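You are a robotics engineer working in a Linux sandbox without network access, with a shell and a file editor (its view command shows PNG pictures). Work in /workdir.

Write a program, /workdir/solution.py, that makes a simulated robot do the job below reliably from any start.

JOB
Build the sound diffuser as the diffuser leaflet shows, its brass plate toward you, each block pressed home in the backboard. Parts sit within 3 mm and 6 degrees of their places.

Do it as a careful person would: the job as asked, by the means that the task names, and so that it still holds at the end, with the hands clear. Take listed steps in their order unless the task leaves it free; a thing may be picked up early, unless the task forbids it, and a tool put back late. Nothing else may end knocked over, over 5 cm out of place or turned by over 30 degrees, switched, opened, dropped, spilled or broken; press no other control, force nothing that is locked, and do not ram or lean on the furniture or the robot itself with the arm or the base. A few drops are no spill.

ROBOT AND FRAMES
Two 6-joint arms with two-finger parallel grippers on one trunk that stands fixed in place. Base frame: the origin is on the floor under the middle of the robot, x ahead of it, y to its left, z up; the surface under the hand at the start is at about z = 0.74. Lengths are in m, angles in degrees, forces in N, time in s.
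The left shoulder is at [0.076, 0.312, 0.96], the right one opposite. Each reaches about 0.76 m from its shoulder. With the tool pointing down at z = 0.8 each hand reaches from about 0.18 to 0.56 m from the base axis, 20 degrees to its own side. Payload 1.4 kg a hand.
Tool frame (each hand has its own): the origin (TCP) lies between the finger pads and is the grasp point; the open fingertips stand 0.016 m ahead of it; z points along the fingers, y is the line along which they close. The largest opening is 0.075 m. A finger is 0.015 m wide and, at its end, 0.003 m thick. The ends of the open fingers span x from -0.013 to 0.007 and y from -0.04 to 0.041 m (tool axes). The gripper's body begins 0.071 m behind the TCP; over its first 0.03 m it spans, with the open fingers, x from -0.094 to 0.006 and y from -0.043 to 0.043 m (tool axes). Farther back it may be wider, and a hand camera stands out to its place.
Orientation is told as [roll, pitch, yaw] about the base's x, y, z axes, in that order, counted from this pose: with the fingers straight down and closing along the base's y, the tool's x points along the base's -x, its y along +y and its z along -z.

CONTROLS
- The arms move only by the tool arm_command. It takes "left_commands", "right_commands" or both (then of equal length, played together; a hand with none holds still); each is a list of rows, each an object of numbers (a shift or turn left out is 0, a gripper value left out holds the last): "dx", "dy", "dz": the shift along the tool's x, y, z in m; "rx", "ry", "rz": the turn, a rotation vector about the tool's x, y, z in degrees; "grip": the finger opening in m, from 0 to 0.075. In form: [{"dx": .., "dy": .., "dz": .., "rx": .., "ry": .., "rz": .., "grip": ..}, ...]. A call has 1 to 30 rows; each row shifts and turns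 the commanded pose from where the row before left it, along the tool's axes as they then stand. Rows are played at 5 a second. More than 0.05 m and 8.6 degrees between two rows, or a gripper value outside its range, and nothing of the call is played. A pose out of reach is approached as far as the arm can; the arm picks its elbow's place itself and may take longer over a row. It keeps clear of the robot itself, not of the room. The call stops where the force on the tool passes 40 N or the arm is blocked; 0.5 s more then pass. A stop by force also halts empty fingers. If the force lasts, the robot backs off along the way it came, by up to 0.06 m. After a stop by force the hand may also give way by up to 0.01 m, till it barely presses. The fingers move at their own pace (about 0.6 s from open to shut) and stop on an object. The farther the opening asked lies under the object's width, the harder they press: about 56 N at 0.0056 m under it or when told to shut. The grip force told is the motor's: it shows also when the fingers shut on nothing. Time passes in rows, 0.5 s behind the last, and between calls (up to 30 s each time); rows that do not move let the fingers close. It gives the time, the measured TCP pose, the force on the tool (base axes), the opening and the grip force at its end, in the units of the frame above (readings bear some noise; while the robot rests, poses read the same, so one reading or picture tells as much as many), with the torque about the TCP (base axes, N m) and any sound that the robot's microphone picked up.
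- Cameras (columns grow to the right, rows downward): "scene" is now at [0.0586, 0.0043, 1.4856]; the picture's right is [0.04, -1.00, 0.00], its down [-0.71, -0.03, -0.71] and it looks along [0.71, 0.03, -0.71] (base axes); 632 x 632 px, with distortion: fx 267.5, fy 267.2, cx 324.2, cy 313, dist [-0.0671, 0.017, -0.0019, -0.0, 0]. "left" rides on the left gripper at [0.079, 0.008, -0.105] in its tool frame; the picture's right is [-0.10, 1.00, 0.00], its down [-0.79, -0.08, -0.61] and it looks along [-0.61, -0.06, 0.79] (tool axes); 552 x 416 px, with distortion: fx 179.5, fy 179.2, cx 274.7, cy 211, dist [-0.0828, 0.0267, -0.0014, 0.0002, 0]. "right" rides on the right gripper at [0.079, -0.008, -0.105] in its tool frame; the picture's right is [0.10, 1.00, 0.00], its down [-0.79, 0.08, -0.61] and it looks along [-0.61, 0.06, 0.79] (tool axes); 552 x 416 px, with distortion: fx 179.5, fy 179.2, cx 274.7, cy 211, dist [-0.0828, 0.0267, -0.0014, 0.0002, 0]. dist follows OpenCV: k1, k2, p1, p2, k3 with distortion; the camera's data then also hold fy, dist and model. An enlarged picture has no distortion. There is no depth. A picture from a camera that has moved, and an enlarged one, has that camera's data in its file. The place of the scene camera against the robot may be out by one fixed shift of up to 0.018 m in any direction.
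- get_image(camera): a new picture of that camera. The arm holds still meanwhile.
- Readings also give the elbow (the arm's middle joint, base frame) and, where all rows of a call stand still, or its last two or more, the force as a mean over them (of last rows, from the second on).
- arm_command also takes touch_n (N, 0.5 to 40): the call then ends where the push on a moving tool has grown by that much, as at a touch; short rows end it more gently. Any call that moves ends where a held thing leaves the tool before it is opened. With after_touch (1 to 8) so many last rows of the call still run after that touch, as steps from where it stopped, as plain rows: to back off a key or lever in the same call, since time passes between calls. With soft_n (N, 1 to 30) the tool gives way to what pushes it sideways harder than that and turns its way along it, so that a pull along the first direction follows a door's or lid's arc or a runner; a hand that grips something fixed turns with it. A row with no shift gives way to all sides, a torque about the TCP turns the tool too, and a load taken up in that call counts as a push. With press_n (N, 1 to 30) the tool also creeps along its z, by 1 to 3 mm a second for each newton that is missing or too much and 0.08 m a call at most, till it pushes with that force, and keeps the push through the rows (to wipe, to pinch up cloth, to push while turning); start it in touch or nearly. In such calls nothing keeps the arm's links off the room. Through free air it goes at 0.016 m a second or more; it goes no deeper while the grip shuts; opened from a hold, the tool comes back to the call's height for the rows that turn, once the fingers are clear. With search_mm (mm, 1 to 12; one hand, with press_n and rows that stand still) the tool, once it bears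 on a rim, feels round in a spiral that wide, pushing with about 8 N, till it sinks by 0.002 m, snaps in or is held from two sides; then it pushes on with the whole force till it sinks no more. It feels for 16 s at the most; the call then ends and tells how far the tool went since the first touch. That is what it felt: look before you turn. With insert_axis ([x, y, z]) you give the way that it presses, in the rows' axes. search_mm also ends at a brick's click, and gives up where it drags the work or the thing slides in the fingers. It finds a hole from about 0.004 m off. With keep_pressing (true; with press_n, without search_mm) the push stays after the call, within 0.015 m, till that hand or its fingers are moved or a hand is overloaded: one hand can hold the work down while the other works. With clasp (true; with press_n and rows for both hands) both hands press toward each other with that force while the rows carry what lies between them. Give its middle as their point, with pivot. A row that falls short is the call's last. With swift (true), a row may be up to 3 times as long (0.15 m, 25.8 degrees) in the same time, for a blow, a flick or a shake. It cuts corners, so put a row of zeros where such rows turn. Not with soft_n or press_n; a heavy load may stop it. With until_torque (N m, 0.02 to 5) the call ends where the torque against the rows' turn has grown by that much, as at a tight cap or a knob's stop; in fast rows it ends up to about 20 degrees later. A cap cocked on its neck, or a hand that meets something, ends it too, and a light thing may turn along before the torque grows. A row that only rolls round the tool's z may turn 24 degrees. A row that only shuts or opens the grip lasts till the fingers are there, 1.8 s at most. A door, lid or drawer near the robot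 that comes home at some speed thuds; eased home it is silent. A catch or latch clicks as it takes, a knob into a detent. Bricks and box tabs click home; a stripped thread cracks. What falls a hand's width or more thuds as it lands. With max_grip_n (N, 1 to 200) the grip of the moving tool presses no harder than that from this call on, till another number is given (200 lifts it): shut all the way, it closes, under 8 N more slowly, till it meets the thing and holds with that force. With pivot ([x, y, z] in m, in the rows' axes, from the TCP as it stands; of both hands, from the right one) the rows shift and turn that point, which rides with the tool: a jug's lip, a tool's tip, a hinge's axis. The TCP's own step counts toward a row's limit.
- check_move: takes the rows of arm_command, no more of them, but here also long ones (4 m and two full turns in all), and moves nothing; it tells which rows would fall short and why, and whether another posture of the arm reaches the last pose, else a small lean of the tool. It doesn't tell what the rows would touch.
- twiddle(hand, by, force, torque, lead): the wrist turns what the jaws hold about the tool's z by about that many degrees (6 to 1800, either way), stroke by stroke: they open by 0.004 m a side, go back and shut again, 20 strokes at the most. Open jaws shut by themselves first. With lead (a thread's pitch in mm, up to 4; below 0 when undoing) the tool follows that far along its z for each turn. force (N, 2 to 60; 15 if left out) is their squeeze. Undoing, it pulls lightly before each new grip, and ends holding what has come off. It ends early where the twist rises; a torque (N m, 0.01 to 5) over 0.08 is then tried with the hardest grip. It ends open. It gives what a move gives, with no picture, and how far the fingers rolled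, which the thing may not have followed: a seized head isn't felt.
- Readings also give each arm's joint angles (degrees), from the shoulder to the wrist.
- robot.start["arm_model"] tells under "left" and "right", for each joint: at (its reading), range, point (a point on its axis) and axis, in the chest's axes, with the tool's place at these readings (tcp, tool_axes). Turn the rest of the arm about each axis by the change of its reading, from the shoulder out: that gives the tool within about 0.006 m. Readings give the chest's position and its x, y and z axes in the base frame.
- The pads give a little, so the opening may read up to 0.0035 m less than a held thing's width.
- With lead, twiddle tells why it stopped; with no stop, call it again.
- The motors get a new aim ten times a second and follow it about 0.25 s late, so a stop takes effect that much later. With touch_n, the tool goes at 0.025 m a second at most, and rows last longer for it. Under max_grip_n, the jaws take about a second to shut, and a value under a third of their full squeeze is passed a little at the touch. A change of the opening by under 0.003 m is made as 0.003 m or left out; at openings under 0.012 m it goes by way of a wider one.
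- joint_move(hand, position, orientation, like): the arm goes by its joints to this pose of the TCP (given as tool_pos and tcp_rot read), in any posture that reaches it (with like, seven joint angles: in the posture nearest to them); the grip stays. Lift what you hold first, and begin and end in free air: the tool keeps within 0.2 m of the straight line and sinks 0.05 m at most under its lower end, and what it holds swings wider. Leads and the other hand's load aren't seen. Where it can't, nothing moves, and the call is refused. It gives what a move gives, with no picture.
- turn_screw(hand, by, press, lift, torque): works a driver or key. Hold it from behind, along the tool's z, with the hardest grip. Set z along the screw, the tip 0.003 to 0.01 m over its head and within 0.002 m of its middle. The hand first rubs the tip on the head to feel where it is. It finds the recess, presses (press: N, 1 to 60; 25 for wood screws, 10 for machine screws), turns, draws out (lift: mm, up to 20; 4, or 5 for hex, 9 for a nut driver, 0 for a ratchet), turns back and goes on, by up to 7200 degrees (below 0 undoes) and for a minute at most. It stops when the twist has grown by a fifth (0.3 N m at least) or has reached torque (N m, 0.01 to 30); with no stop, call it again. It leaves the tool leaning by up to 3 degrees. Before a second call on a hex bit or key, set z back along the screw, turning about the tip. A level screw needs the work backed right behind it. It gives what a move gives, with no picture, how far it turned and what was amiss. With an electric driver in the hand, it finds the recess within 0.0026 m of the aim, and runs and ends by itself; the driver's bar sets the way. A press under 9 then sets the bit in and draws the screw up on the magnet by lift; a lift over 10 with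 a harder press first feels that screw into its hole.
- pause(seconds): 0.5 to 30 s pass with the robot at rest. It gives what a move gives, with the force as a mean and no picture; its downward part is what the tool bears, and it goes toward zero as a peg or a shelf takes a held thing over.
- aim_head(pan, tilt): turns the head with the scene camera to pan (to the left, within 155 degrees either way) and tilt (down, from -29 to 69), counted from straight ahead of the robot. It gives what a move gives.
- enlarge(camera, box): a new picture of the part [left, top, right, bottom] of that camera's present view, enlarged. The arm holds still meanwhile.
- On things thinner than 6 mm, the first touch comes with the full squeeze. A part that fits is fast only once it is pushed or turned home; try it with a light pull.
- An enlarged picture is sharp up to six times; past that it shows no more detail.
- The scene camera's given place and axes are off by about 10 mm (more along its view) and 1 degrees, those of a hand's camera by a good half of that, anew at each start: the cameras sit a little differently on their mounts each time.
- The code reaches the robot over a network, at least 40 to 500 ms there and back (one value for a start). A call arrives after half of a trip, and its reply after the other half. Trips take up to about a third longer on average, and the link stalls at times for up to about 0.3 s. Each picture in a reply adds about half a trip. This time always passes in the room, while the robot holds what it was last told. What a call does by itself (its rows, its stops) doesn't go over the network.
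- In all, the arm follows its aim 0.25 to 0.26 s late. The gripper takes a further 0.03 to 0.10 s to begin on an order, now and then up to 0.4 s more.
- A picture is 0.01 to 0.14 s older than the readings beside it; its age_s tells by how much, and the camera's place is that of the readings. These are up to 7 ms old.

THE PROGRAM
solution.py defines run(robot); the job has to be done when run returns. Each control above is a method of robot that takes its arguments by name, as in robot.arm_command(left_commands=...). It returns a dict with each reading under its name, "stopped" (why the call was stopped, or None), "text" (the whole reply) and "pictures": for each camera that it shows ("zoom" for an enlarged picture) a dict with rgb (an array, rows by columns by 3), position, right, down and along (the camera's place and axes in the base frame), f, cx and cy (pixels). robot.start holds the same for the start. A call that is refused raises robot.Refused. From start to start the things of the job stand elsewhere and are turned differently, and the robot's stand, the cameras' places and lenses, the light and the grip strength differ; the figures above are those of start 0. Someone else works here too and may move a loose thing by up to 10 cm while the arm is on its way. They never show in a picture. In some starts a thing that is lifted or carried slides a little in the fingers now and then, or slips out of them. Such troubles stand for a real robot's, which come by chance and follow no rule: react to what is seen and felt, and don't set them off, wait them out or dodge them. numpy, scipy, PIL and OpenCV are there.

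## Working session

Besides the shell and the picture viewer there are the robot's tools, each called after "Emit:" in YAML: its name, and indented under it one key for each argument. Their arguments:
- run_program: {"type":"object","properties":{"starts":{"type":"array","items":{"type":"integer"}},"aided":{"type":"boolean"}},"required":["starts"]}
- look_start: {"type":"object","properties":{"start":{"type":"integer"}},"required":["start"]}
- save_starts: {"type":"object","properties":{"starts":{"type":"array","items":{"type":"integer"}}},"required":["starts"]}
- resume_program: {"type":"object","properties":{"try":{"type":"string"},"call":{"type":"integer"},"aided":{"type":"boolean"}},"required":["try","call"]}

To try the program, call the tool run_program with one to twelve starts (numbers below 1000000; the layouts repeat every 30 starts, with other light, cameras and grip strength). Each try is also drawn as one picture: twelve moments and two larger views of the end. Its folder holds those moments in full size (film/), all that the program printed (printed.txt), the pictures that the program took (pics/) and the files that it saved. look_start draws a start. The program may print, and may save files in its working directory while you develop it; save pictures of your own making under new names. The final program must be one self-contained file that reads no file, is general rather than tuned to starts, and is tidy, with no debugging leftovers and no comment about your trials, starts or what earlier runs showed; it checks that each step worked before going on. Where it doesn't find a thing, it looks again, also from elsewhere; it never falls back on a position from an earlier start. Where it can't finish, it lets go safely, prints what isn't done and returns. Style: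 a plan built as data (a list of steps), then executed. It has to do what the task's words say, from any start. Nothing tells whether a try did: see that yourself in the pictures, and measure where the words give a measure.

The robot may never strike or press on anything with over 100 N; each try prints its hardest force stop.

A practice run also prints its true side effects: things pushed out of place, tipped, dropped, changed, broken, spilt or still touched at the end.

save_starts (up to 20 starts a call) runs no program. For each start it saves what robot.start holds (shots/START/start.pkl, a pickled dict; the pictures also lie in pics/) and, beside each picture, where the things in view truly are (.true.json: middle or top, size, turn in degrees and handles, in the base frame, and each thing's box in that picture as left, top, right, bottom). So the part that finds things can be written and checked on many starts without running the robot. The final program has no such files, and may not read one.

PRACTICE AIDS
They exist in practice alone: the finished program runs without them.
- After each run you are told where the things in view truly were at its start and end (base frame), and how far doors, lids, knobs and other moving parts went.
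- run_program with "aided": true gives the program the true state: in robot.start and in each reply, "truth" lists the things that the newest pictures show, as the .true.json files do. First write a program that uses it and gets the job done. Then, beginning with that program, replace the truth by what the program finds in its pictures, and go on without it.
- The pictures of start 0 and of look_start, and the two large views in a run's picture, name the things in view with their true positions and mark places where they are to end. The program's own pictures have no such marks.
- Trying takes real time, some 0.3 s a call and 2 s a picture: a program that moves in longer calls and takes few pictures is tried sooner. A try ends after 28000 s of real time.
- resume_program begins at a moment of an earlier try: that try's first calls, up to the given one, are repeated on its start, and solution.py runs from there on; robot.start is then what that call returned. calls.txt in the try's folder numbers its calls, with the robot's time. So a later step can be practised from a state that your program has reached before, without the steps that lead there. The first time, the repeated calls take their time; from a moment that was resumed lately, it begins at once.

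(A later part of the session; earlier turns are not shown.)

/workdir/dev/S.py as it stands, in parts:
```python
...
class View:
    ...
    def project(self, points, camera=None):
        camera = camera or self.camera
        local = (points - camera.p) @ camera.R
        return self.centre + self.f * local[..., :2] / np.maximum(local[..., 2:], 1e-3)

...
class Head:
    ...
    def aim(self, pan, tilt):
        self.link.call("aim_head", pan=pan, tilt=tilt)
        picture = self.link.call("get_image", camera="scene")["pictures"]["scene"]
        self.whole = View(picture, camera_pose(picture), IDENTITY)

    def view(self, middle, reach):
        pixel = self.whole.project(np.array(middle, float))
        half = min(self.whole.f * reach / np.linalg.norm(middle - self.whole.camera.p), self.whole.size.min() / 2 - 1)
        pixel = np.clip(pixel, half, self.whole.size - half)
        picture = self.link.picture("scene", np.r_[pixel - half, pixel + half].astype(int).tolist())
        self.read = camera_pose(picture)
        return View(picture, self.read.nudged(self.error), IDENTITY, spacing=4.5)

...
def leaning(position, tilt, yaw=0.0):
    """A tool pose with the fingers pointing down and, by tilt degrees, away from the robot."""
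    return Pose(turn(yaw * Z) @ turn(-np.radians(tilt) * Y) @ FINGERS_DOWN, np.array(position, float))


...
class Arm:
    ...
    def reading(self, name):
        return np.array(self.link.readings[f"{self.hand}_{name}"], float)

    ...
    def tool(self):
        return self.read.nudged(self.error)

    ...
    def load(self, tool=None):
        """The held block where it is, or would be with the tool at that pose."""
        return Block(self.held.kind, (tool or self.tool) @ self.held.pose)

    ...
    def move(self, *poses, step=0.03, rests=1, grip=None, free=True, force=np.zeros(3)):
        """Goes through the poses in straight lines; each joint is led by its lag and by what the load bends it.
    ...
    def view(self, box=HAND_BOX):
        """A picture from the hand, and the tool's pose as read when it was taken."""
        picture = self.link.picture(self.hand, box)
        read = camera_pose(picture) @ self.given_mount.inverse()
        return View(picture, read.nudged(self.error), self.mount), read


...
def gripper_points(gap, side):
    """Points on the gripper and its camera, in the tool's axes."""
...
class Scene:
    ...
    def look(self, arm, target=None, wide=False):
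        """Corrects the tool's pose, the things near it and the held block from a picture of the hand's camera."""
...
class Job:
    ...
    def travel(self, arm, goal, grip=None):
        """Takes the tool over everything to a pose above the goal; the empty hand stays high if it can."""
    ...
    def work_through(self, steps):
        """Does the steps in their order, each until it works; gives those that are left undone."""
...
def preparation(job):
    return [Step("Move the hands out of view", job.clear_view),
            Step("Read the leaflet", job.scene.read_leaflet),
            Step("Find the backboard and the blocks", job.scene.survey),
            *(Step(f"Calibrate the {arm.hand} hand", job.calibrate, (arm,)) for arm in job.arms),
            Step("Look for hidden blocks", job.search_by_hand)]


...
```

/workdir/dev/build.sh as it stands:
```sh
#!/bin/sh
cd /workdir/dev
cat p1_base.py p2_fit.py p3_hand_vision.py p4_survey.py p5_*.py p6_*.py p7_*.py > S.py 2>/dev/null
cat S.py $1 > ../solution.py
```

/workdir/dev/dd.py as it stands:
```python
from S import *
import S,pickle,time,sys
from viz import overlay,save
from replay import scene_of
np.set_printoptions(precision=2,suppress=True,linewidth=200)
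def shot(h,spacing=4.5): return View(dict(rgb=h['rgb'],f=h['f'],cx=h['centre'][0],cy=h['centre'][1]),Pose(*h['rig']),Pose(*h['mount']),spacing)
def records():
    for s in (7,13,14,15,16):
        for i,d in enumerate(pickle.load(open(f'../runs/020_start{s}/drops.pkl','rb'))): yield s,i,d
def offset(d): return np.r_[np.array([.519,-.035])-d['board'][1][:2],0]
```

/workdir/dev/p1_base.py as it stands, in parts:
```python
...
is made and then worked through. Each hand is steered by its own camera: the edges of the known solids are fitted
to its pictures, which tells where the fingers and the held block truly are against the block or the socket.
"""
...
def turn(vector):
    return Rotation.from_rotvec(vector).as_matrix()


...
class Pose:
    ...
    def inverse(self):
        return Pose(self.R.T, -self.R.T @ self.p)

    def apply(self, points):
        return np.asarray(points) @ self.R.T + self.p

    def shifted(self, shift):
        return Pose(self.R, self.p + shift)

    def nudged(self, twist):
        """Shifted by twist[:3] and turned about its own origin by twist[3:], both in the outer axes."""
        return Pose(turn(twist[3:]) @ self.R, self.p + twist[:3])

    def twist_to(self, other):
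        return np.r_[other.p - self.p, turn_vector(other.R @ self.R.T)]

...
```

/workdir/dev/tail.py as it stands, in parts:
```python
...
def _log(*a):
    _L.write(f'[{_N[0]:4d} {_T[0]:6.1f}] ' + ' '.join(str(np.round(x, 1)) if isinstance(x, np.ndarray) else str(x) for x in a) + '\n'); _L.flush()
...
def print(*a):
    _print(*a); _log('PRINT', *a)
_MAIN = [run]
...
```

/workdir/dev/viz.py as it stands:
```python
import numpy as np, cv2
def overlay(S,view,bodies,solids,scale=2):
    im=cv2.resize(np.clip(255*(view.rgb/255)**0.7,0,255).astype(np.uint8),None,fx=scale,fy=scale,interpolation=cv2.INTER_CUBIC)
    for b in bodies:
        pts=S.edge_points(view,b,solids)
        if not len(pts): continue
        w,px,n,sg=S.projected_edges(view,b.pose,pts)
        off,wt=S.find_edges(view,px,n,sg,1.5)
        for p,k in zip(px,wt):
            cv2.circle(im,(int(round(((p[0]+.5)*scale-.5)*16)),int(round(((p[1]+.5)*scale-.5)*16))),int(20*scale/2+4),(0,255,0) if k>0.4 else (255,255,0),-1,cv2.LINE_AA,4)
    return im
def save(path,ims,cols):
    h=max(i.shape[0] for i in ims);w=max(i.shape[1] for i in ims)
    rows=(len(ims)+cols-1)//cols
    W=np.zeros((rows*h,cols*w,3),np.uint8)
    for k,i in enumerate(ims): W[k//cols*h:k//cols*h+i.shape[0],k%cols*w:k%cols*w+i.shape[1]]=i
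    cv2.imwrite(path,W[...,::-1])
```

```bash
cd /workdir; ls runs/004_start0/pics runs/005_start0/pics runs/006_start3/pics | tr '\n' ' '; cat dev/e4.py | head -60; cat runs/007_start0/printed.txt | head -40 | cut -c1-400
```

```text
runs/004_start0/pics: 000_left.json 000_left.png 000_right.json 000_right.png 000_scene.json 000_scene.png 002_scene.json 002_scene.png 003_zoom.json 003_zoom.png 004_zoom.json 004_zoom.png 005_zoom.json 005_zoom.png 006_zoom.json 006_zoom.png 007_zoom.json 007_zoom.png 008_zoom.json 008_zoom.png 009_zoom.json 009_zoom.png  runs/005_start0/pics: 000_left.json 000_left.png 000_right.json 000_right.png 000_scene.json 000_scene.png 002_scene.json 002_scene.png 050_zoom.json 050_zoom.png 051_left.json 051_left.png 052_zoom.json 052_zoom.png 054_zoom.json 054_zoom.png 055_left.json 055_left.png 056_zoom.json 056_zoom.png 059_right.json 059_right.png  runs/006_start3/pics: 000_left.json 000_left.png 000_right.json 000_right.png 000_scene.json 000_scene.png 002_scene.json 002_scene.png 048_zoom.json 048_zoom.png 
import pickle,time
np.set_printoptions(precision=1,suppress=True,linewidth=170)
U=np.array([1e3,1e3,1e3,57.3,57.3,57.3])
def mm(a,b): return a.twist_to(b)*U
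LOG=[]
def look(A,bodies,held=None,wide=False):
    v,read=A.view();t=time.time()
    hb=lambda: [] if held is None else Block(held[0],v.rig@held[1]).solids()
    sol=lambda: solids_of(bodies)()+gripper_solids(v.rig,A.gap)+hb()
    v.rig=swing_search(v,bodies,sol(),7 if wide else 2.5,(-5,-2.5,0,2.5,5) if wide else (0,))[0]
    r=fit(v,spread(.012,.012,3,3),[(b,FIXED if isinstance(b,Board) else spread(.0005,0,0,.5)) for b in bodies],sol,narrowing(10))
    A.note_sighting(read,v.rig)
    out=None
    if held is not None:
        b=Block(held[0],v.rig@held[1])
        rb=fit(v,FIXED,[(b,spread(.004,.004,3,2))],lambda: solids_of(bodies+[b])()+gripper_solids(v.rig,A.gap),narrowing(14))
        out=v.rig.inverse()@b.pose
        print('  held',rb,'change',mm(held[1],out),'at',b.pose.p*1e3,turn_vector(b.pose.R)*57.3)
    print('  look err',A.error*U,round(sum(a*b for a,b in r)/sum(a for a,b in r),2),round(time.time()-t,2))
    return out
def truth(A,near):
    for th in A.reply.get('truth',[]) if not isinstance(A.reply.get('truth'),dict) else A.reply['truth']['things']:
        if ('block' in th['name'] and np.linalg.norm(np.array(th['centre'][:2])-near[:2])<0.02) or 'board' in th['name']: print('   T',th['name'],th['centre'],th['yaw'],th['tilt'],th['foot_top_z'])
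def txt(A): print('   |',' | '.join(l for l in A.reply['text'].split('\n') if not l.startswith(('right','chest','head','left_elbow','left_joint','left joints'))))
def run(robot):
    lay=[('short',.45,.22,-3),('tall',.61,-.29,-3),('medium',.53,-.215,-1),('tall',.51,.295,0),('short',.45,-.215,1),('medium',.45,.145,7),('extra tall',.53,.22,4),('short',.53,.145,2),('extra tall',.51,-.365,7),('tall',.45,-.29,-4),('short',.61,.145,-5),('extra tall',.61,.22,2),('medium',.61,-.215,-6),('tall',.53,-.29,-7)]
    bl=[Block(k,upright(x,y,.762,np.radians(a))) for k,x,y,a in lay]
    B=Board(upright(.52,-.035,.772,0),[(r,c) for r in range(3) for c in range(5) if (r,c)!=(1,2)])
    A=Arm(robot,'left')
    A.move(leaning([.27,.25,.98],0),leaning([.27,.22,.90],0),step=.04)
    A.mount=mount_from_fingertips(A.picture(TIP_BOX),A.mount,A.gap);print('mount',mm(A.given_mount,A.mount))
    look(A,[B]+bl,wide=True)
    for b,cell,tilt,mode in ((bl[0],(2,0),25,'search'),(bl[7],(0,1),30,'plain'),(bl[5],(1,0),25,'search')):
        G=leaning([-0.005,0,b.height-0.003],tilt)
        g=b.pose@G
        A.expect_error_at(g.p)
        A.move(Pose(A.tool.R,np.r_[A.tool.p[:2],.93]),Pose(g.R,np.r_[g.p[:2],.93]),g.shifted([0,0,.06]),grip=0.058,step=.04)
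        look(A,[B]+bl);g=b.pose@G
        A.move(g.shifted([0,0,.025]));print('pre',mm(g,A.tool))
        A.move(g);print('at',mm(g,A.tool))
        A.set_grip(0.0);txt(A);truth(A,b.pose.p)
        held=A.tool.inverse()@b.pose;bl=[x for x in bl if x is not b]
        A.move(A.tool.shifted([0,0,.08]));txt(A)
        held=look(A,[B]+bl,(b.kind,held));truth(A,b.pose.p)
        seat=B.seat(cell);tgt=lambda h: seat.shifted([0,0,h])@held.inverse()
        A.move(tgt(.09),tgt(.06))
        held=look(A,[B]+bl,(b.kind,held));truth(A,seat.p)
        for h in (.04,.025,.017):
            A.move(tgt(h),step=.015);print('h',h,mm(seat,A.tool@held))
            held=look(A,[B]+bl,(b.kind,held));truth(A,seat.p)
        axis=(A.tool.R.T@-Z).tolist()
        if mode=='search':
            A.play([{'dz':0.0}]*3,press_n=20,search_mm=4,insert_axis=axis);txt(A)
        else:
            for h in (.009,.003,-.002,-.008):
                st=A.move(tgt(h),step=.005);print('h',h,mm(seat,A.tool@held));txt(A);truth(A,seat.p)
        print('after',mm(seat,A.tool@held))
        held=look(A,[B]+bl,(b.kind,held));truth(A,seat.p)
        A.set_grip(0.05);txt(A);truth(A,seat.p)
 t 1.7 cmd [0.3 0.4 1. ] pos [0.2931, 0.4038, 0.9995] [0.4, -22.6, -0.9] F [0.9, 1.5, 1.0] q [-26.1, -13.9, 0.0, 112.4, 60.9, 80.3, -25.2] gap 0.0749 0.1 None []
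 t 3.3 cmd [ 0.3 -0.4  1. ] pos [0.2919, -0.4029, 1.0006] [-0.3, -22.3, 0.3] F [1.0, -0.2, 0.7] q [-26.0, -13.9, 0.0, 112.2, 61.5, 80.6, -24.5] gap 0.0749 0.1 None []
 t 7.1 cmd [0.3  0.2  0.92] pos [0.2994, 0.2026, 0.9199] [-0.1, -0.9, -1.5] F [-0.9, 0.4, -1.7] q [19.3, 6.9, 0.0, 110.9, 61.3, 90.1, 17.8] gap 0.0749 0.0 None []
 t 14.4 cmd [ 0.45  -0.015  0.92 ] pos [0.4444, -0.0128, 0.9241] [-0.6, -29.0, -0.7] F [-2.7, 1.6, -0.8] q [42.2, 37.7, 0.0, 68.3, 51.1, 108.3, 37.7] gap 0.0595 0.1 None []
 t 17.0 cmd [0.52  0.015 0.83 ] pos [0.5107, 0.0207, 0.8329] [1.3, -28.9, 0.5] F [-2.2, 2.5, -0.9] q [34.7, 50.4, 0.0, 67.4, 38.7, 107.3, 31.9] gap 0.0595 0.0 None []
f err mm [-0.2 -0.6 -0.2] qerr [ 0.13 -0.05  0.18 -0.19  0.29  0.35] None
f err mm [ 1.  -2.2  7.9] qerr [ 0.18 -0.59 -0.56  0.56  0.22  0.32] None
f err mm [-1.7 -1.5  4. ] qerr [ 0.27 -0.72  0.48 -0.01  0.18  0.33] None
f err mm [-3.7  1.  -6.2] qerr [0.18 0.41 0.45 0.11 0.2  0.17] None
f err mm [-0.6  1.  -9.1] qerr [-0.03  0.88  0.33 -0.58  0.03 -0.11] None
s err mm [-1.8  1.5 -3.3] qerr [-0.09  0.03  0.57 -0.14 -0.25 -0.21] None
s err mm [-3.9  1.5 -4.7] qerr [ 0.09  0.04  0.79 -0.03 -0.06 -0.04] None
s err mm [-0.6 -1.1  0.7] qerr [ 0.14 -0.13  0.1  -0.05  0.07  0.19] None
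s err mm [-1.7 -0.7 -2. ] qerr [ 0.15  0.42 -0.48  0.65 -0.02  0.12] None
s err mm [-1.1  0.2 -4.8] qerr [-0.    0.5   0.05 -0.05 -0.17 -0.03] None
F err mm [-0.5  0.4 -2.2] qerr [ 0.02  0.11  0.27 -0.24  0.04 -0.12] None
Traceback (most recent call last):
  File "solution.py", line 130, in run
    dither(A,P,R,amp,pat,z,nm)
    ~~~~~~^^^^^^^^^^^^^^^^^^^^
  File "solution.py", line 101, in dither
    s.r=s.robot.arm_command(**{s.h+'_commands':rows},swift=True);s.p,s.R=pc,Rc
        ~~~~~~~~~~~~~~~~~~~^^^^^^^^^^^^^^^^^^^^^^^^^^^^^^^^^^^^^
Refused: row 3 steps farther than a row can; nothing moved
```

```bash
cd /workdir/dev; python3 - <<'EOF'
from S import *
import pickle, json
from viz import save
log=pickle.load(open('../runs/005_start0/log.pkl','rb'))
for e in log[-8:]: print(e[0] if isinstance(e,tuple) else type(e), [type(x) for x in e] if isinstance(e,tuple) else '')
ims=[]
import glob
for f in ('050','052','054','056'):
    im=cv2.imread(f'../runs/005_start0/pics/{f}_zoom.png')[...,::-1]; print(im.shape); ims.append(np.clip(255*(im/255.)**0.55,0,255).astype(np.uint8))
save('../pics/m.png',ims,2)
EOF
```

```text
img [<class 'str'>, <class 'str'>, <class 'dict'>]
zoom [<class 'str'>, <class 'str'>, <class 'dict'>]
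go [<class 'str'>, <class 'str'>, <class 'numpy.ndarray'>, <class 'numpy.ndarray'>, <class 'dict'>]
zoom [<class 'str'>, <class 'str'>, <class 'dict'>]
img [<class 'str'>, <class 'str'>, <class 'dict'>]
zoom [<class 'str'>, <class 'str'>, <class 'dict'>]
go [<class 'str'>, <class 'str'>, <class 'numpy.ndarray'>, <class 'numpy.ndarray'>, <class 'dict'>]
img [<class 'str'>, <class 'str'>, <class 'dict'>]
(632, 632, 3)
(417, 552, 3)
(632, 632, 3)
(417, 552, 3)
```

View /workdir/pics/m.png

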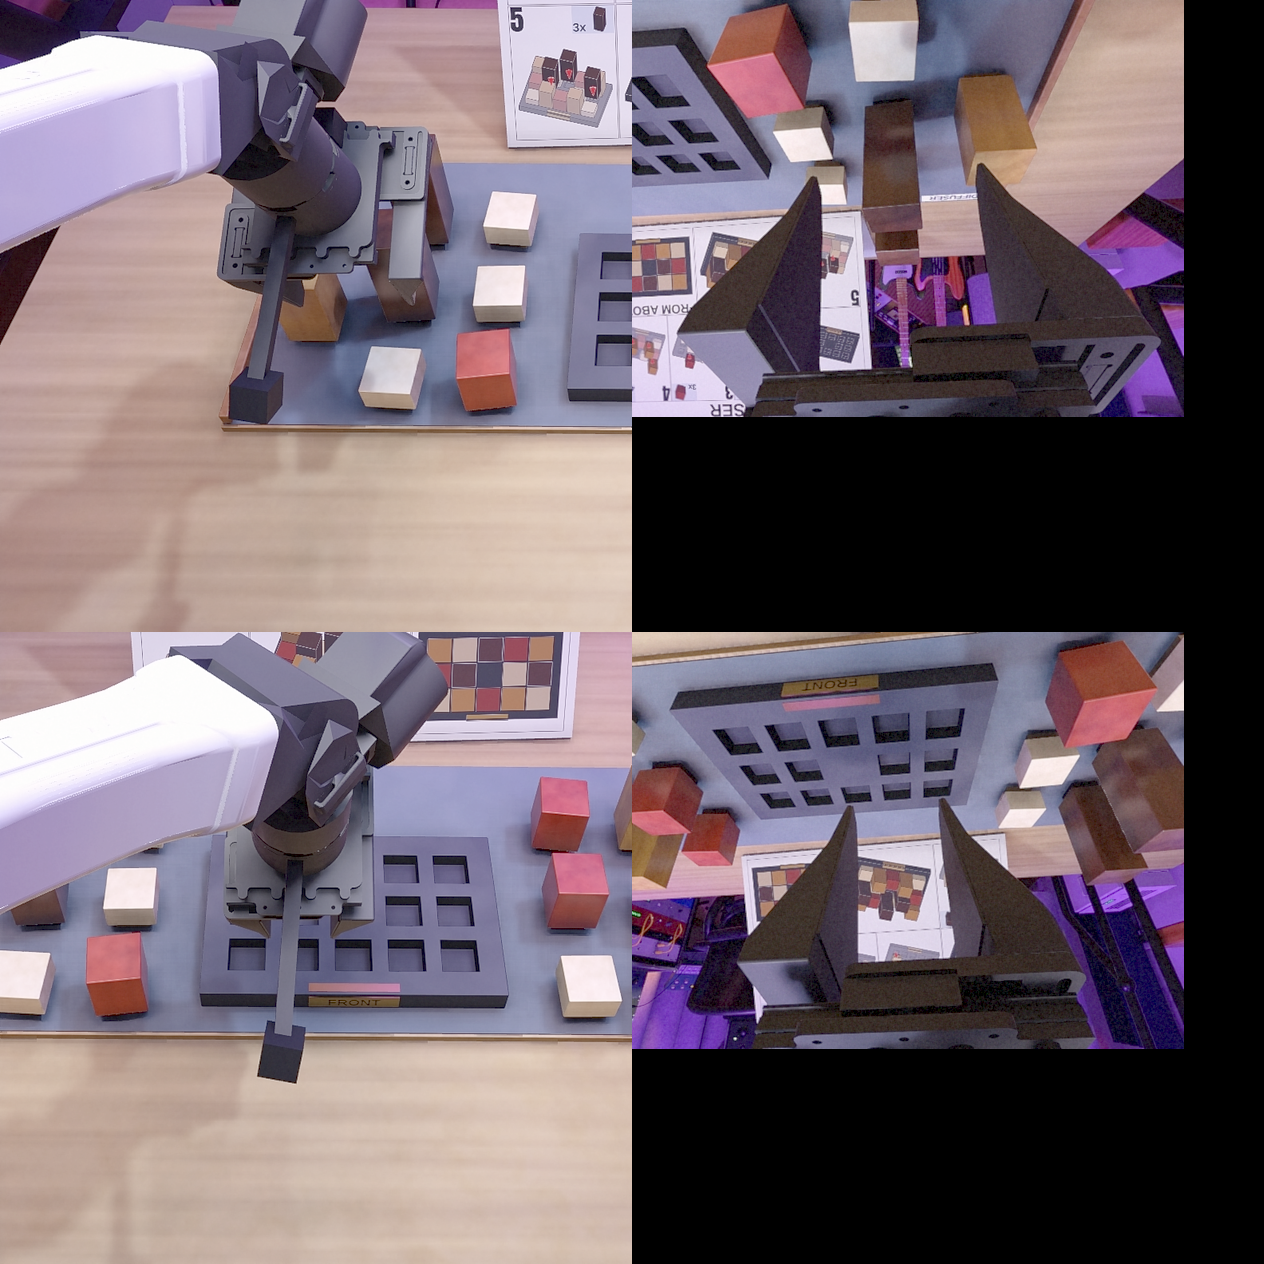

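```bash
cd /workdir/dev
cat > e12x.py <<'EOF'

def _exp(robot):
    job = Job(robot); job.work_through(preparation(job)); L, R = job.arms; link = job.link; out = []
    def txt(): return ' | '.join(l for l in link.readings['text'].split('\n') if not l.startswith(('right_', 'left_', 'chest', 'head', 'time')))
    def rows_for(arm, pose):
        t = arm.aim.twist_to(pose); loc = np.r_[t[:3] @ arm.aim.R, np.degrees(t[3:] @ arm.aim.R)]
        return [dict(zip(("dx", "dy", "dz", "rx", "ry", "rz"), loc.tolist()))]
    # self-avoidance map
    for arm in (R,):
        for x, y, z, tilt, yaw in [(x, y, z, t, w) for z, t in ((.78, 45), (.78, 55), (.83, 70)) for x in (.29, .35) for y, w in ((-.1, 0), (-.1, 30), (0.0, 45), (0.05, 30), (-.2, 0), (-.2, 30), (-.3, 0), (-.42, 0), (-.42, -30))]:
            pose = leaning([x, y, z], tilt, np.radians(yaw)); ang, ok = arm.kinematics.inverse([pose])
            r = robot.check_move(**{arm.hand + '_commands': rows_for(arm, pose)})
            _log('CHK', x, y, z, tilt, yaw, ok[0], np.degrees(ang[0]), r['text'][:260].replace('\n', ' | '))
    # side views
    for gap in (.075, .04):
        for name, Rm in (('side', np.c_[[-1, 0, 0], [0, 0, -1], [0, -1, 0]]), ('side2', np.c_[[0, 0, 1], [-1, 0, 0], [0, -1, 0]])):
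            Rm = turn(np.radians(35) * Z) @ np.array(Rm, float)
            if np.linalg.det(Rm) < 0: Rm[:, 1] *= -1
            pose = Pose(Rm, np.array([.42, -.02, 1.02]))
            try:
                a = L.tool; L.move(*[a.nudged(a.twist_to(pose) * k / 8) for k in range(1, 9)], grip=gap, rests=3)
                v = job.scene.head.view(pose.apply([-.02, 0, -.07]), .17)
                out.append(dict(name=name, gap=L.gap, tool=(L.tool.R, L.tool.p), rgb=v.rgb.astype(np.uint8), f=v.f, centre=v.centre, rig=(v.rig.R, v.rig.p), mount=(v.mount.R, v.mount.p)))
            except Trouble as t: _log('T', t)
    pickle.dump(out, open('side.pkl', 'wb'))
    a = L.tool; pose = leaning([.3, .4, 1.0], 25); L.move(*[a.nudged(a.twist_to(pose) * k / 8) for k in range(1, 9)])
    # table touches
    for x, y, yaw, tilts in ((.27, -.1, 0, (0, -25, -35, -45, -52)), (.36, 0.0, 45, (0, 45, 55, 65, 75))):
        for tilt in tilts:
            try:
                pose = leaning([x, y, .74], tilt, np.radians(yaw)); low = -(pose.apply(gripper_points(.056, -1))[:, 2].min() - .74)
                job.travel(R, pose.shifted((low + .04) * Z), grip=.056); job.scene.look(R)
                R.move(pose.shifted((low + .024) * Z), step=.01); rec = []
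                for h in np.arange(.02, -.03, -.004):
                    R.move(pose.shifted((low + h) * Z), step=.005, free=False)
                    rec.append((round(h * 1e3), round((R.tool.apply(gripper_points(.056, -1))[:, 2].min() - .74) * 1e3, 1), round(float(R.reading('force')[2]))))
                    if R.reading('force')[2] > 9: break
                _log('TOUCH', tilt, 'low', round(low * 1e3), rec, txt())
                R.move(pose.shifted((low + .04) * Z))
            except Trouble as t: _log('T', tilt, t)
    # a blocked pose
    job.travel(R, leaning([.31, -.1, .83], 30)); 
    for tilt in (45, 55, 68):
        R.move(leaning([.31, -.1, .81], tilt)); _log('TXT', txt(), {k: v for k, v in link.readings.items() if k not in ('text', 'pictures', 'truth') and not k.startswith(('left', 'right', 'chest'))})
    R.move(leaning([.33, -.1, .86], 30)); _log('TXT', txt())
_MAIN[0] = _exp
EOF
cat tail.py e12x.py > e12.py; ./build.sh e12.py
```

```text
(no output)
```

Emit:
run_program:
  starts: [18]
  aided: true

```text
start 18: the program ran to its end; ended at 269 s after 205 calls; force stops 0; side effects: none; picture: runs/023_start18/film.png
truly, at the start (base frame, m): short block middle [0.45, 0.22, 0.768], turned -93.0 degrees; tall block middle [0.61, -0.29, 0.793], turned -93.0 degrees; medium block middle [0.53, -0.215, 0.781], turned -91.0 degrees; tall block middle [0.51, 0.295, 0.793], turned -90.0 degrees; short block middle [0.45, -0.215, 0.768], turned -89.0 degrees; medium block middle [0.45, 0.145, 0.781], turned -83.0 degrees; extra tall block middle [0.53, 0.22, 0.806], turned -86.0 degrees; short block middle [0.53, 0.145, 0.768], turned -88.0 degrees; extra tall block middle [0.51, -0.365, 0.806], turned -83.0 degrees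; tall block middle [0.45, -0.29, 0.793], turned -94.0 degrees; short block middle [0.61, 0.145, 0.768], turned -95.0 degrees; extra tall block middle [0.61, 0.22, 0.806], turned -88.0 degrees; medium block middle [0.61, -0.215, 0.781], turned -96.0 degrees; tall block middle [0.53, -0.29, 0.793], turned -97.0 degrees; diffuser backboard middle [0.52, -0.035, 0.761], turned -90.0 degrees; diffuser tray middle [0.56, -0.035, 0.751], turned -90.0 degrees
truly, at the end (base frame, m): short block middle [0.45, 0.22, 0.768], turned -93.0 degrees; tall block middle [0.61, -0.29, 0.793], turned -93.0 degrees; medium block middle [0.53, -0.215, 0.781], turned -91.0 degrees; tall block middle [0.51, 0.295, 0.793], turned -90.0 degrees; short block middle [0.45, -0.215, 0.768], turned -89.0 degrees; medium block middle [0.45, 0.145, 0.781], turned -83.0 degrees; extra tall block middle [0.53, 0.22, 0.806], turned -86.0 degrees; short block middle [0.53, 0.145, 0.768], turned -88.0 degrees; extra tall block middle [0.51, -0.365, 0.806], turned -83.0 degrees; tall block middle [0.45, -0.29, 0.793], turned -94.0 degrees; short block middle [0.61, 0.145, 0.768], turned -95.0 degrees; extra tall block middle [0.61, 0.22, 0.806], turned -88.0 degrees; medium block middle [0.61, -0.215, 0.781], turned -96.0 degrees; tall block middle [0.53, -0.29, 0.793], turned -97.0 degrees; diffuser backboard middle [0.52, -0.035, 0.761], turned -90.0 degrees; diffuser tray middle [0.56, -0.035, 0.751], turned -90.0 degrees
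truly, parts that move: reel deck stop button slides from 0 (shut) to 2 (open) mm: -0 at the start, -0 to -0 on the way, -0 at the end; reel deck zero button slides from 0 (shut) to 2 (open) mm: -0 at the start, -0 to -0 on the way, -0 at the end
```

```bash
cd /workdir; grep 'CHK\|TOUCH\|TXT\| T ' runs/023_start18/log.txt | sed 's/^\[[^]]*\] //; s/  */ /g' | cut -c1-330; tail -8 runs/023_start18/log.txt | grep move | cut -c1-200
cd dev; python3 - <<'EOF'
from dd import *
out=pickle.load(open('../runs/023_start18/side.pkl','rb'))
ims=[]
for h in out:
    v=shot(h); tool=Pose(*h['tool']); im=np.clip(255*(v.rgb/255)**0.5,0,255).astype(np.uint8).copy()
    for p in v.project(tool.apply(gripper_points(round(h['gap'],3),1))): cv2.circle(im,tuple(np.round(p).astype(int)),1,(0,255,0),-1)
    ims.append(im)
save('../pics/m.png',ims,2)
EOF
```

```text
CHK 0.29 -0.1 0.78 45 0 True [ 54.3 15.3 150.2 -15.7 125.1 44.6] right hand would fall short: row 1 (row 1: the arm would meet the robot's body; short by 0.095 m and 5.0 degrees; no clear posture reaches the last pose from here; it does with the tool turned by [0.0, 30.0, 0.0] degrees about the base axes)
CHK 0.29 -0.1 0.78 45 30 True [ 45.3 12.9 159.9 -36.7 100.8 11. ] right hand would fall short: row 1 (row 1: the arm would meet the robot's body; short by 0.092 m and 10.0 degrees; no clear posture reaches the last pose from here; it does with the tool turned by [1.0, 13.0, 8.0] degrees about the base axes)
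CHK 0.29 0.0 0.78 45 45 True [ 54.8 22.6 143. -30.2 96.9 6.9] right hand would fall short: row 1 (row 1: the arm would meet the robot's body; short by 0.107 m and 12.0 degrees; another posture of the arm reaches the last pose)
CHK 0.29 0.05 0.78 45 30 True [ 63.2 29.3 128.8 -18. 112.8 24.8] right hand would fall short: row 1 (row 1: the arm would meet the robot's body; short by 0.123 m and 10.0 degrees; no clear posture reaches the last pose from here; it does with the tool turned by [1.0, 13.0, 8.0] degrees about the base axes)
CHK 0.29 -0.2 0.78 45 0 True [ 34.9 4.9 169. -33.3 113.8 26.2] right hand would fall short: row 1 (row 1: the arm would meet the robot's body; short by 0.077 m and 5.0 degrees; no clear posture reaches the last pose from here; it does with the tool turned by [0.0, 30.0, 0.0] degrees about the base axes)
CHK 0.29 -0.2 0.78 45 30 True [ 20.1 4.7 172.6 -41.8 83. -7. ] right hand would fall short: row 1 (row 1: the arm would meet the robot's body; short by 0.075 m and 9.0 degrees; no clear posture reaches the last pose from here; it does with the tool turned by [1.0, 13.0, 8.0] degrees about the base axes)
CHK 0.29 -0.3 0.78 45 0 False [ -0. 0.5 175. -42.9 90. -0. ] right hand would fall short: row 1 (row 1: the arm would meet the robot's body; short by 0.062 m and 5.0 degrees; no clear posture reaches the last pose from here; it does with the tool turned by [0.0, 30.0, 0.0] degrees about the base axes)
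CHK 0.29 -0.42 0.78 45 0 True [-39.9 6.6 165.8 -29.9 63. -30.6] right hand would fall short: row 1 (row 1: the arm would meet the robot's body; short by 0.058 m and 5.0 degrees; no clear posture reaches the last pose from here; it does with the tool turned by [7.0, 11.0, 8.0] degrees about the base axes)
CHK 0.29 -0.42 0.78 45 -30 True [-26.4 6.1 170.9 -41.9 92.6 2.6] right hand would fall short: row 1 (row 1: the arm would meet the robot's body; short by 0.057 m and 9.0 degrees; no clear posture reaches the last pose from here; it does with the tool turned by [-18.0, 11.0, -21.0] degrees about the base axes)
CHK 0.35 -0.1 0.78 45 0 True [ 44.5 21. 142.3 -18.9 119.7 34.8] every row is in reach
CHK 0.35 -0.1 0.78 45 30 True [ 36.1 19.2 149.4 -33.4 94.3 4.3] every row is in reach
CHK 0.35 0.0 0.78 45 45 True [ 46.2 27.8 133.5 -26.2 90.9 0.9] every row is in reach
CHK 0.35 0.05 0.78 45 30 True [ 55. 33.7 121.1 -17. 107.4 18.2] every row is in reach
CHK 0.35 -0.2 0.78 45 0 True [ 26.2 13.4 157.9 -33.2 108.2 19.2] every row is in reach
CHK 0.35 -0.2 0.78 45 30 True [ 14.8 13.2 159.4 -36.6 79.3 -10.9] every row is in reach
CHK 0.35 -0.3 0.78 45 0 True [ -0. 10.7 164. -39.8 90. -0. ] every row is in reach
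CHK 0.35 -0.42 0.78 45 0 True [-30.5 14.6 155.4 -30.7 68.9 -22.6] every row is in reach
CHK 0.35 -0.42 0.78 45 -30 True [-19.7 14.1 158.2 -36.8 97.3 7.4] every row is in reach
CHK 0.29 -0.1 0.78 55 0 True [ 59.2 19.1 155.5 -30.8 134.7 43.9] right hand would fall short: row 1 (row 1: the arm would meet the robot's body; short by 0.118 m and 9.0 degrees; no clear posture reaches the last pose from here; it does with the tool turned by [17.0, 0.0, 25.0] degrees about the base axes)
CHK 0.29 -0.1 0.78 55 30 True [ 47.2 21.1 167.6 -62.4 104. 10.1] right hand would fall short: row 1 (row 1: the arm would meet the robot's body; short by 0.118 m and 14.0 degrees; another posture of the arm reaches the last pose)
CHK 0.29 0.0 0.78 55 45 True [ 55.6 26.4 151.1 -52. 98.7 6.1] right hand would fall short: row 1 (row 1: the arm would meet the robot's body; short by 0.142 m and 17.0 degrees; another posture of the arm reaches the last pose)
CHK 0.29 0.05 0.78 55 30 True [ 65.6 31.1 136.5 -36.9 118.4 22.3] right hand would fall short: row 1 (row 1: the arm would meet the robot's body; short by 0.158 m and 14.0 degrees; another posture of the arm reaches the last pose)
CHK 0.29 -0.2 0.78 55 0 False [ 40. 16.2 175. -59.7 121.8 25.7] right hand would fall short: row 1 (row 1: the arm would meet the robot's body; short by 0.095 m and 10.0 degrees; no clear posture reaches the last pose from here)
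CHK 0.29 -0.2 0.78 55 30 False [ 18.4 21.3 175. -76.3 80.5 -6.7] right hand would fall short: row 1 (row 1: the arm would meet the robot's body; short by 0.095 m and 14.0 degrees; no clear posture reaches the last pose from here; it does with the tool turned by [0.0, 12.0, 9.0] degrees about the base axes)
CHK 0.29 -0.3 0.78 55 0 False [ -0. 20.5 175. -81.9 90. -0. ] right hand would fall short: row 1 (row 1: the arm would meet the robot's body; short by 0.077 m and 10.0 degrees; no clear posture reaches the last pose from here; it does with the tool turned by [17.0, 0.0, 25.0] degrees about the base axes)
CHK 0.29 -0.42 0.78 55 0 True [-45.3 15.5 172.3 -53. 54.4 -30.1] right hand would fall short: row 1 (row 1: the arm would meet the robot's body; short by 0.072 m and 10.0 degrees; no clear posture reaches the last pose from here; it does with the tool turned by [6.0, 11.0, 9.0] degrees about the base axes)
CHK 0.29 -0.42 0.78 55 -30 False [-25.8 21.8 175. -75.5 93.5 2.4] right hand would fall short: row 1 (row 1: the arm would meet the robot's body; short by 0.071 m and 13.0 degrees; no clear posture reaches the last pose from here; it does with the tool turned by [-7.0, 4.0, -12.0] degrees about the base axes)
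CHK 0.35 -0.1 0.78 55 0 True [ 48.2 24.2 148.8 -36.6 127.6 32.7] every row is in reach
CHK 0.35 -0.1 0.78 55 30 True [ 36.7 24.3 157.4 -56.5 95.5 3.9] every row is in reach
CHK 0.35 0.0 0.78 55 45 True [ 46.3 30.2 141.9 -47.1 91.1 0.8] every row is in reach
CHK 0.35 0.05 0.78 55 30 True [ 56.6 34.8 129.6 -36.3 111.6 16.1] every row is in reach
CHK 0.35 -0.2 0.78 55 0 True [ 29.2 20.4 165.3 -57. 113.5 17.8] every row is in reach
CHK 0.35 -0.2 0.78 55 30 True [ 12.9 21.2 167.1 -62.1 76.1 -10. ] every row is in reach
CHK 0.35 -0.3 0.78 55 0 True [ -0. 21.3 171.9 -68.2 90. -0. ] every row is in reach
CHK 0.35 -0.42 0.78 55 0 True [-33.9 20.7 162.6 -53.1 62.8 -21. ] every row is in reach
CHK 0.35 -0.42 0.78 55 -30 True [-18.4 21.8 166. -62.2 99.5 6.7] every row is in reach
CHK 0.29 -0.1 0.83 70 0 True [ 66.1 13.7 161.3 -43.1 149.2 37.6] right hand would fall short: row 1 (row 1: the arm would meet the robot's body; short by 0.099 m and 13.0 degrees; no clear posture reaches the last pose from here)
CHK 0.29 -0.1 0.83 70 30 False [ 50.2 20.8 175. -85.8 109. 7.2] right hand would fall short: row 1 (row 1: the arm would meet the robot's body; short by 0.1 m and 17.0 degrees; no clear posture reaches the last pose from here; it does with the tool turned by [-2.0, 11.0, 10.0] degrees about the base axes)
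CHK 0.29 0.0 0.83 70 45 True [ 57. 23.4 160.2 -73.2 101.2 4.1] right hand would fall short: row 1 (row 1: the arm would meet the robot's body; short by 0.126 m and 19.0 degrees; another posture of the arm reaches the last pose)
CHK 0.29 0.05 0.83 70 30 True [ 68.9 27.3 145.2 -57.4 126.2 15.4] right hand would fall short: row 1 (row 1: the arm would meet the robot's body; short by 0.137 m and 16.0 degrees; no clear posture reaches the last pose from here; it does with the tool turned by [-2.0, 11.0, 10.0] degrees about the base axes)
CHK 0.29 -0.2 0.83 70 0 False [ 48.4 9.9 175. -74.8 134.6 21.1] right hand would fall short: row 1 (row 1: the arm would meet the robot's body; short by 0.075 m and 13.0 degrees; no clear posture reaches the last pose from here)
CHK 0.29 -0.2 0.83 70 30 False [ 15.3 27.1 175. -88. 76.2 -5.1] right hand would fall short: row 1 (row 1: the arm would meet the robot's body; short by 0.076 m and 17.0 degrees; no clear posture reaches the last pose from here; it does with the tool turned by [-4.0, 22.0, 20.0] degrees about the base axes)
CHK 0.29 -0.3 0.83 70 0 False [ -0. -88. 175. 9.9 90. -0. ] right hand would fall short: row 1 (row 1: the arm would meet the robot's body; short by 0.058 m and 13.0 degrees; no clear posture reaches the last pose from here)
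CHK 0.29 -0.42 0.83 70 0 False [-53.5 10.6 175. -68.4 40.9 -24.8] right hand would fall short: row 1 (row 1: the arm would meet the robot's body; short by 0.052 m and 13.0 degrees; no clear posture reaches the last pose from here; it does with the tool turned by [4.0, 11.0, 10.0] degrees about the base axes)
CHK 0.29 -0.42 0.83 70 -30 False [-24.7 26.6 175. -88. 95. 1.8] right hand would fall short: row 1 (row 1: the arm would meet the robot's body; short by 0.051 m and 15.0 degrees; no clear posture reaches the last pose from here; it does with the tool turned by [-9.0, 5.0, -28.0] degrees about the base axes)
CHK 0.35 -0.1 0.83 70 0 True [ 53.4 20.3 156.3 -55.2 138.9 24.7] every row is in reach
CHK 0.35 -0.1 0.83 70 30 True [ 37.7 22. 166.4 -78.2 97.2 2.6] every row is in reach
CHK 0.35 0.0 0.83 70 45 True [ 46.5 26.5 151.4 -68. 91.4 0.5] every row is in reach
CHK 0.35 0.05 0.83 70 30 True [ 59. 30.7 139. -57.1 117.1 10.7] every row is in reach
CHK 0.35 -0.2 0.83 70 0 True [ 33.9 18.7 173.5 -78.6 121.6 12.9] every row is in reach
CHK 0.35 -0.2 0.83 70 30 False [ 9.9 20.8 175. -85.4 71.2 -7.1] every row is in reach
CHK 0.35 -0.3 0.83 70 0 False [ -0. 22.9 175. -88. 90. -0. ] right hand would fall short: row 1 (row 1: joint 3 at its end (1 is at the shoulder); short by 0.032 m and 7.0 degrees; no clear posture reaches the last pose from here; it does with the tool turned by [-4.0, 11.0, -10.0] degrees about the base axes)
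CHK 0.35 -0.42 0.83 70 0 True [-38.9 18.2 170.6 -73.8 53.8 -15.4] every row is in reach
CHK 0.35 -0.42 0.83 70 -30 True [-16.4 21.2 174.8 -85.5 102.7 4.7] every row is in reach
T the left arm does not reach [ 0.42 -0.02 1.02]
T the left arm does not reach [ 0.42 -0.02 1.02]
TOUCH 0 low 17 [(20, np.float64(20.0), 0), (16, np.float64(14.1), 0), (12, np.float64(11.8), 1), (8, np.float64(5.4), 0), (4, np.float64(4.4), 1), (0, np.float64(1.3), 6), (-4, np.float64(1.0), 9), (-8, np.float64(0.7), 11)] right joints allow a turn about the tool's z of: [70.0, -170.0]
TOUCH -25 low 19 [(20, np.float64(20.6), 0), (16, np.float64(16.4), 0), (12, np.float64(12.8), 2), (8, np.float64(8.2), 1), (4, np.float64(5.2), 1), (0, np.float64(1.2), 4), (-4, np.float64(0.8), 4), (-8, np.float64(0.1), 8), (-12, np.float64(-0.2), 9), (-16, np.float64(-0.5), 10)] right joints allow a turn about the tool's z of
TOUCH -35 low 19 [(20, np.float64(19.9), 1), (16, np.float64(15.1), 0), (12, np.float64(11.9), 1), (8, np.float64(7.4), 1), (4, np.float64(4.5), 2), (0, np.float64(1.2), 4), (-4, np.float64(1.1), 3), (-8, np.float64(0.7), 7), (-12, np.float64(0.6), 8), (-16, np.float64(0.6), 10)] right joints allow a turn about the tool's z of: 
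TOUCH -45 low 19 [(20, np.float64(18.9), 0), (16, np.float64(16.8), 1), (12, np.float64(12.4), 2), (8, np.float64(12.2), 3), (4, np.float64(12.0), 4), (0, np.float64(11.8), 6), (-4, np.float64(11.2), 8), (-8, np.float64(10.3), 9), (-12, np.float64(9.7), 13)] right joints allow a turn about the tool's z of: [90.0, -140.0]
T -52 the right hand has no way to [ 0.27 -0.1 0.813]
TOUCH 0 low 17 [(20, np.float64(22.1), 1), (16, np.float64(17.0), 0), (12, np.float64(12.7), 1), (8, np.float64(9.6), 1), (4, np.float64(4.7), 1), (0, np.float64(0.9), 0), (-4, np.float64(0.5), 1), (-8, np.float64(-0.5), 3), (-12, np.float64(-0.8), 10)] right joints allow a turn about the tool's z of: [120.0, -120.0]
TOUCH 45 low 17 [(20, np.float64(21.0), 1), (16, np.float64(13.6), 2), (12, np.float64(13.1), 1), (8, np.float64(5.8), 1), (4, np.float64(4.8), 1), (0, np.float64(1.6), 1), (-4, np.float64(-1.7), 2), (-8, np.float64(-1.8), 4), (-12, np.float64(-2.2), 3), (-16, np.float64(-2.4), 13)] right joints allow a turn about the tool's z o
TOUCH 55 low 20 [(20, np.float64(19.6), 0), (16, np.float64(12.7), 0), (12, np.float64(11.0), 1), (8, np.float64(6.1), 1), (4, np.float64(3.2), 2), (0, np.float64(-2.3), 1), (-4, np.float64(-4.3), 2), (-8, np.float64(-6.0), 13)] right joints allow a turn about the tool's z of: [110.0, -90.0]
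TOUCH 65 low 46 [(20, np.float64(19.2), 1), (16, np.float64(12.7), 2), (12, np.float64(13.3), 1), (8, np.float64(5.6), 1), (4, np.float64(3.9), 1), (0, np.float64(-2.5), 2), (-4, np.float64(-3.8), 0), (-8, np.float64(-4.4), 8), (-12, np.float64(-4.5), 18)] right joints allow a turn about the tool's z of: [110.0, -70.0]
TOUCH 75 low 71 [(20, np.float64(20.9), 2), (16, np.float64(14.6), 1), (12, np.float64(12.8), 2), (8, np.float64(5.5), 1), (4, np.float64(3.7), 1), (0, np.float64(-2.6), 1), (-4, np.float64(-3.3), 1), (-8, np.float64(-3.7), 12)] right joints allow a turn about the tool's z of: [30.0, -40.0]
TXT right hand out of reach, approached as far as the arm can: row 3 (row 3: the arm would meet the robot's body; short by 0.01 m and 2.0 degrees) | right joints allow a turn about the tool's z of: [70.0, -170.0] {'stopped': None, 'time_s': 264.7, 'head pan, tilt': [0.1, 55.0]}
TXT right hand out of reach, approached as far as the arm can: row 1 (row 1: the arm would meet the robot's body; short by 0.001 m and 4.0 degrees) | right joints allow a turn about the tool's z of: [70.0, -170.0] {'stopped': None, 'time_s': 265.7, 'head pan, tilt': [0.1, 55.0]}
TXT right hand out of reach, approached as far as the arm can: row 1 (row 1: the arm would meet the robot's body; short by 0.001 m and 7.0 degrees) | right joints allow a turn about the tool's z of: [70.0, -170.0] {'stopped': None, 'time_s': 266.7, 'head pan, tilt': [0.1, 55.0]}
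TXT right joints allow a turn about the tool's z of: [80.0, -160.0]
[ 202  264.7]   move right 1 to [ 310. -100.  810.] miss [-5.5 -5.6 26.8] F [0.5 0.3 0.5] gap 0.0561 
[ 203  265.7]   move right 1 to [ 310. -100.  810.] miss [ 1.2 -0.5 30.4] F [ 0.3 -0.8 -0.1] gap 0.0561 
[ 204  266.7]   move right 1 to [ 310. -100.  810.] miss [ 0.5 -1.6 29.2] F [ 0.7 -0.1  0.6] gap 0.0561 
[ 205  269.0]   move right 1 to [ 330. -100.  860.] miss [28.8  2.5 14.5] F [-2.4 -1.3  0.2] gap 0.0561 
```

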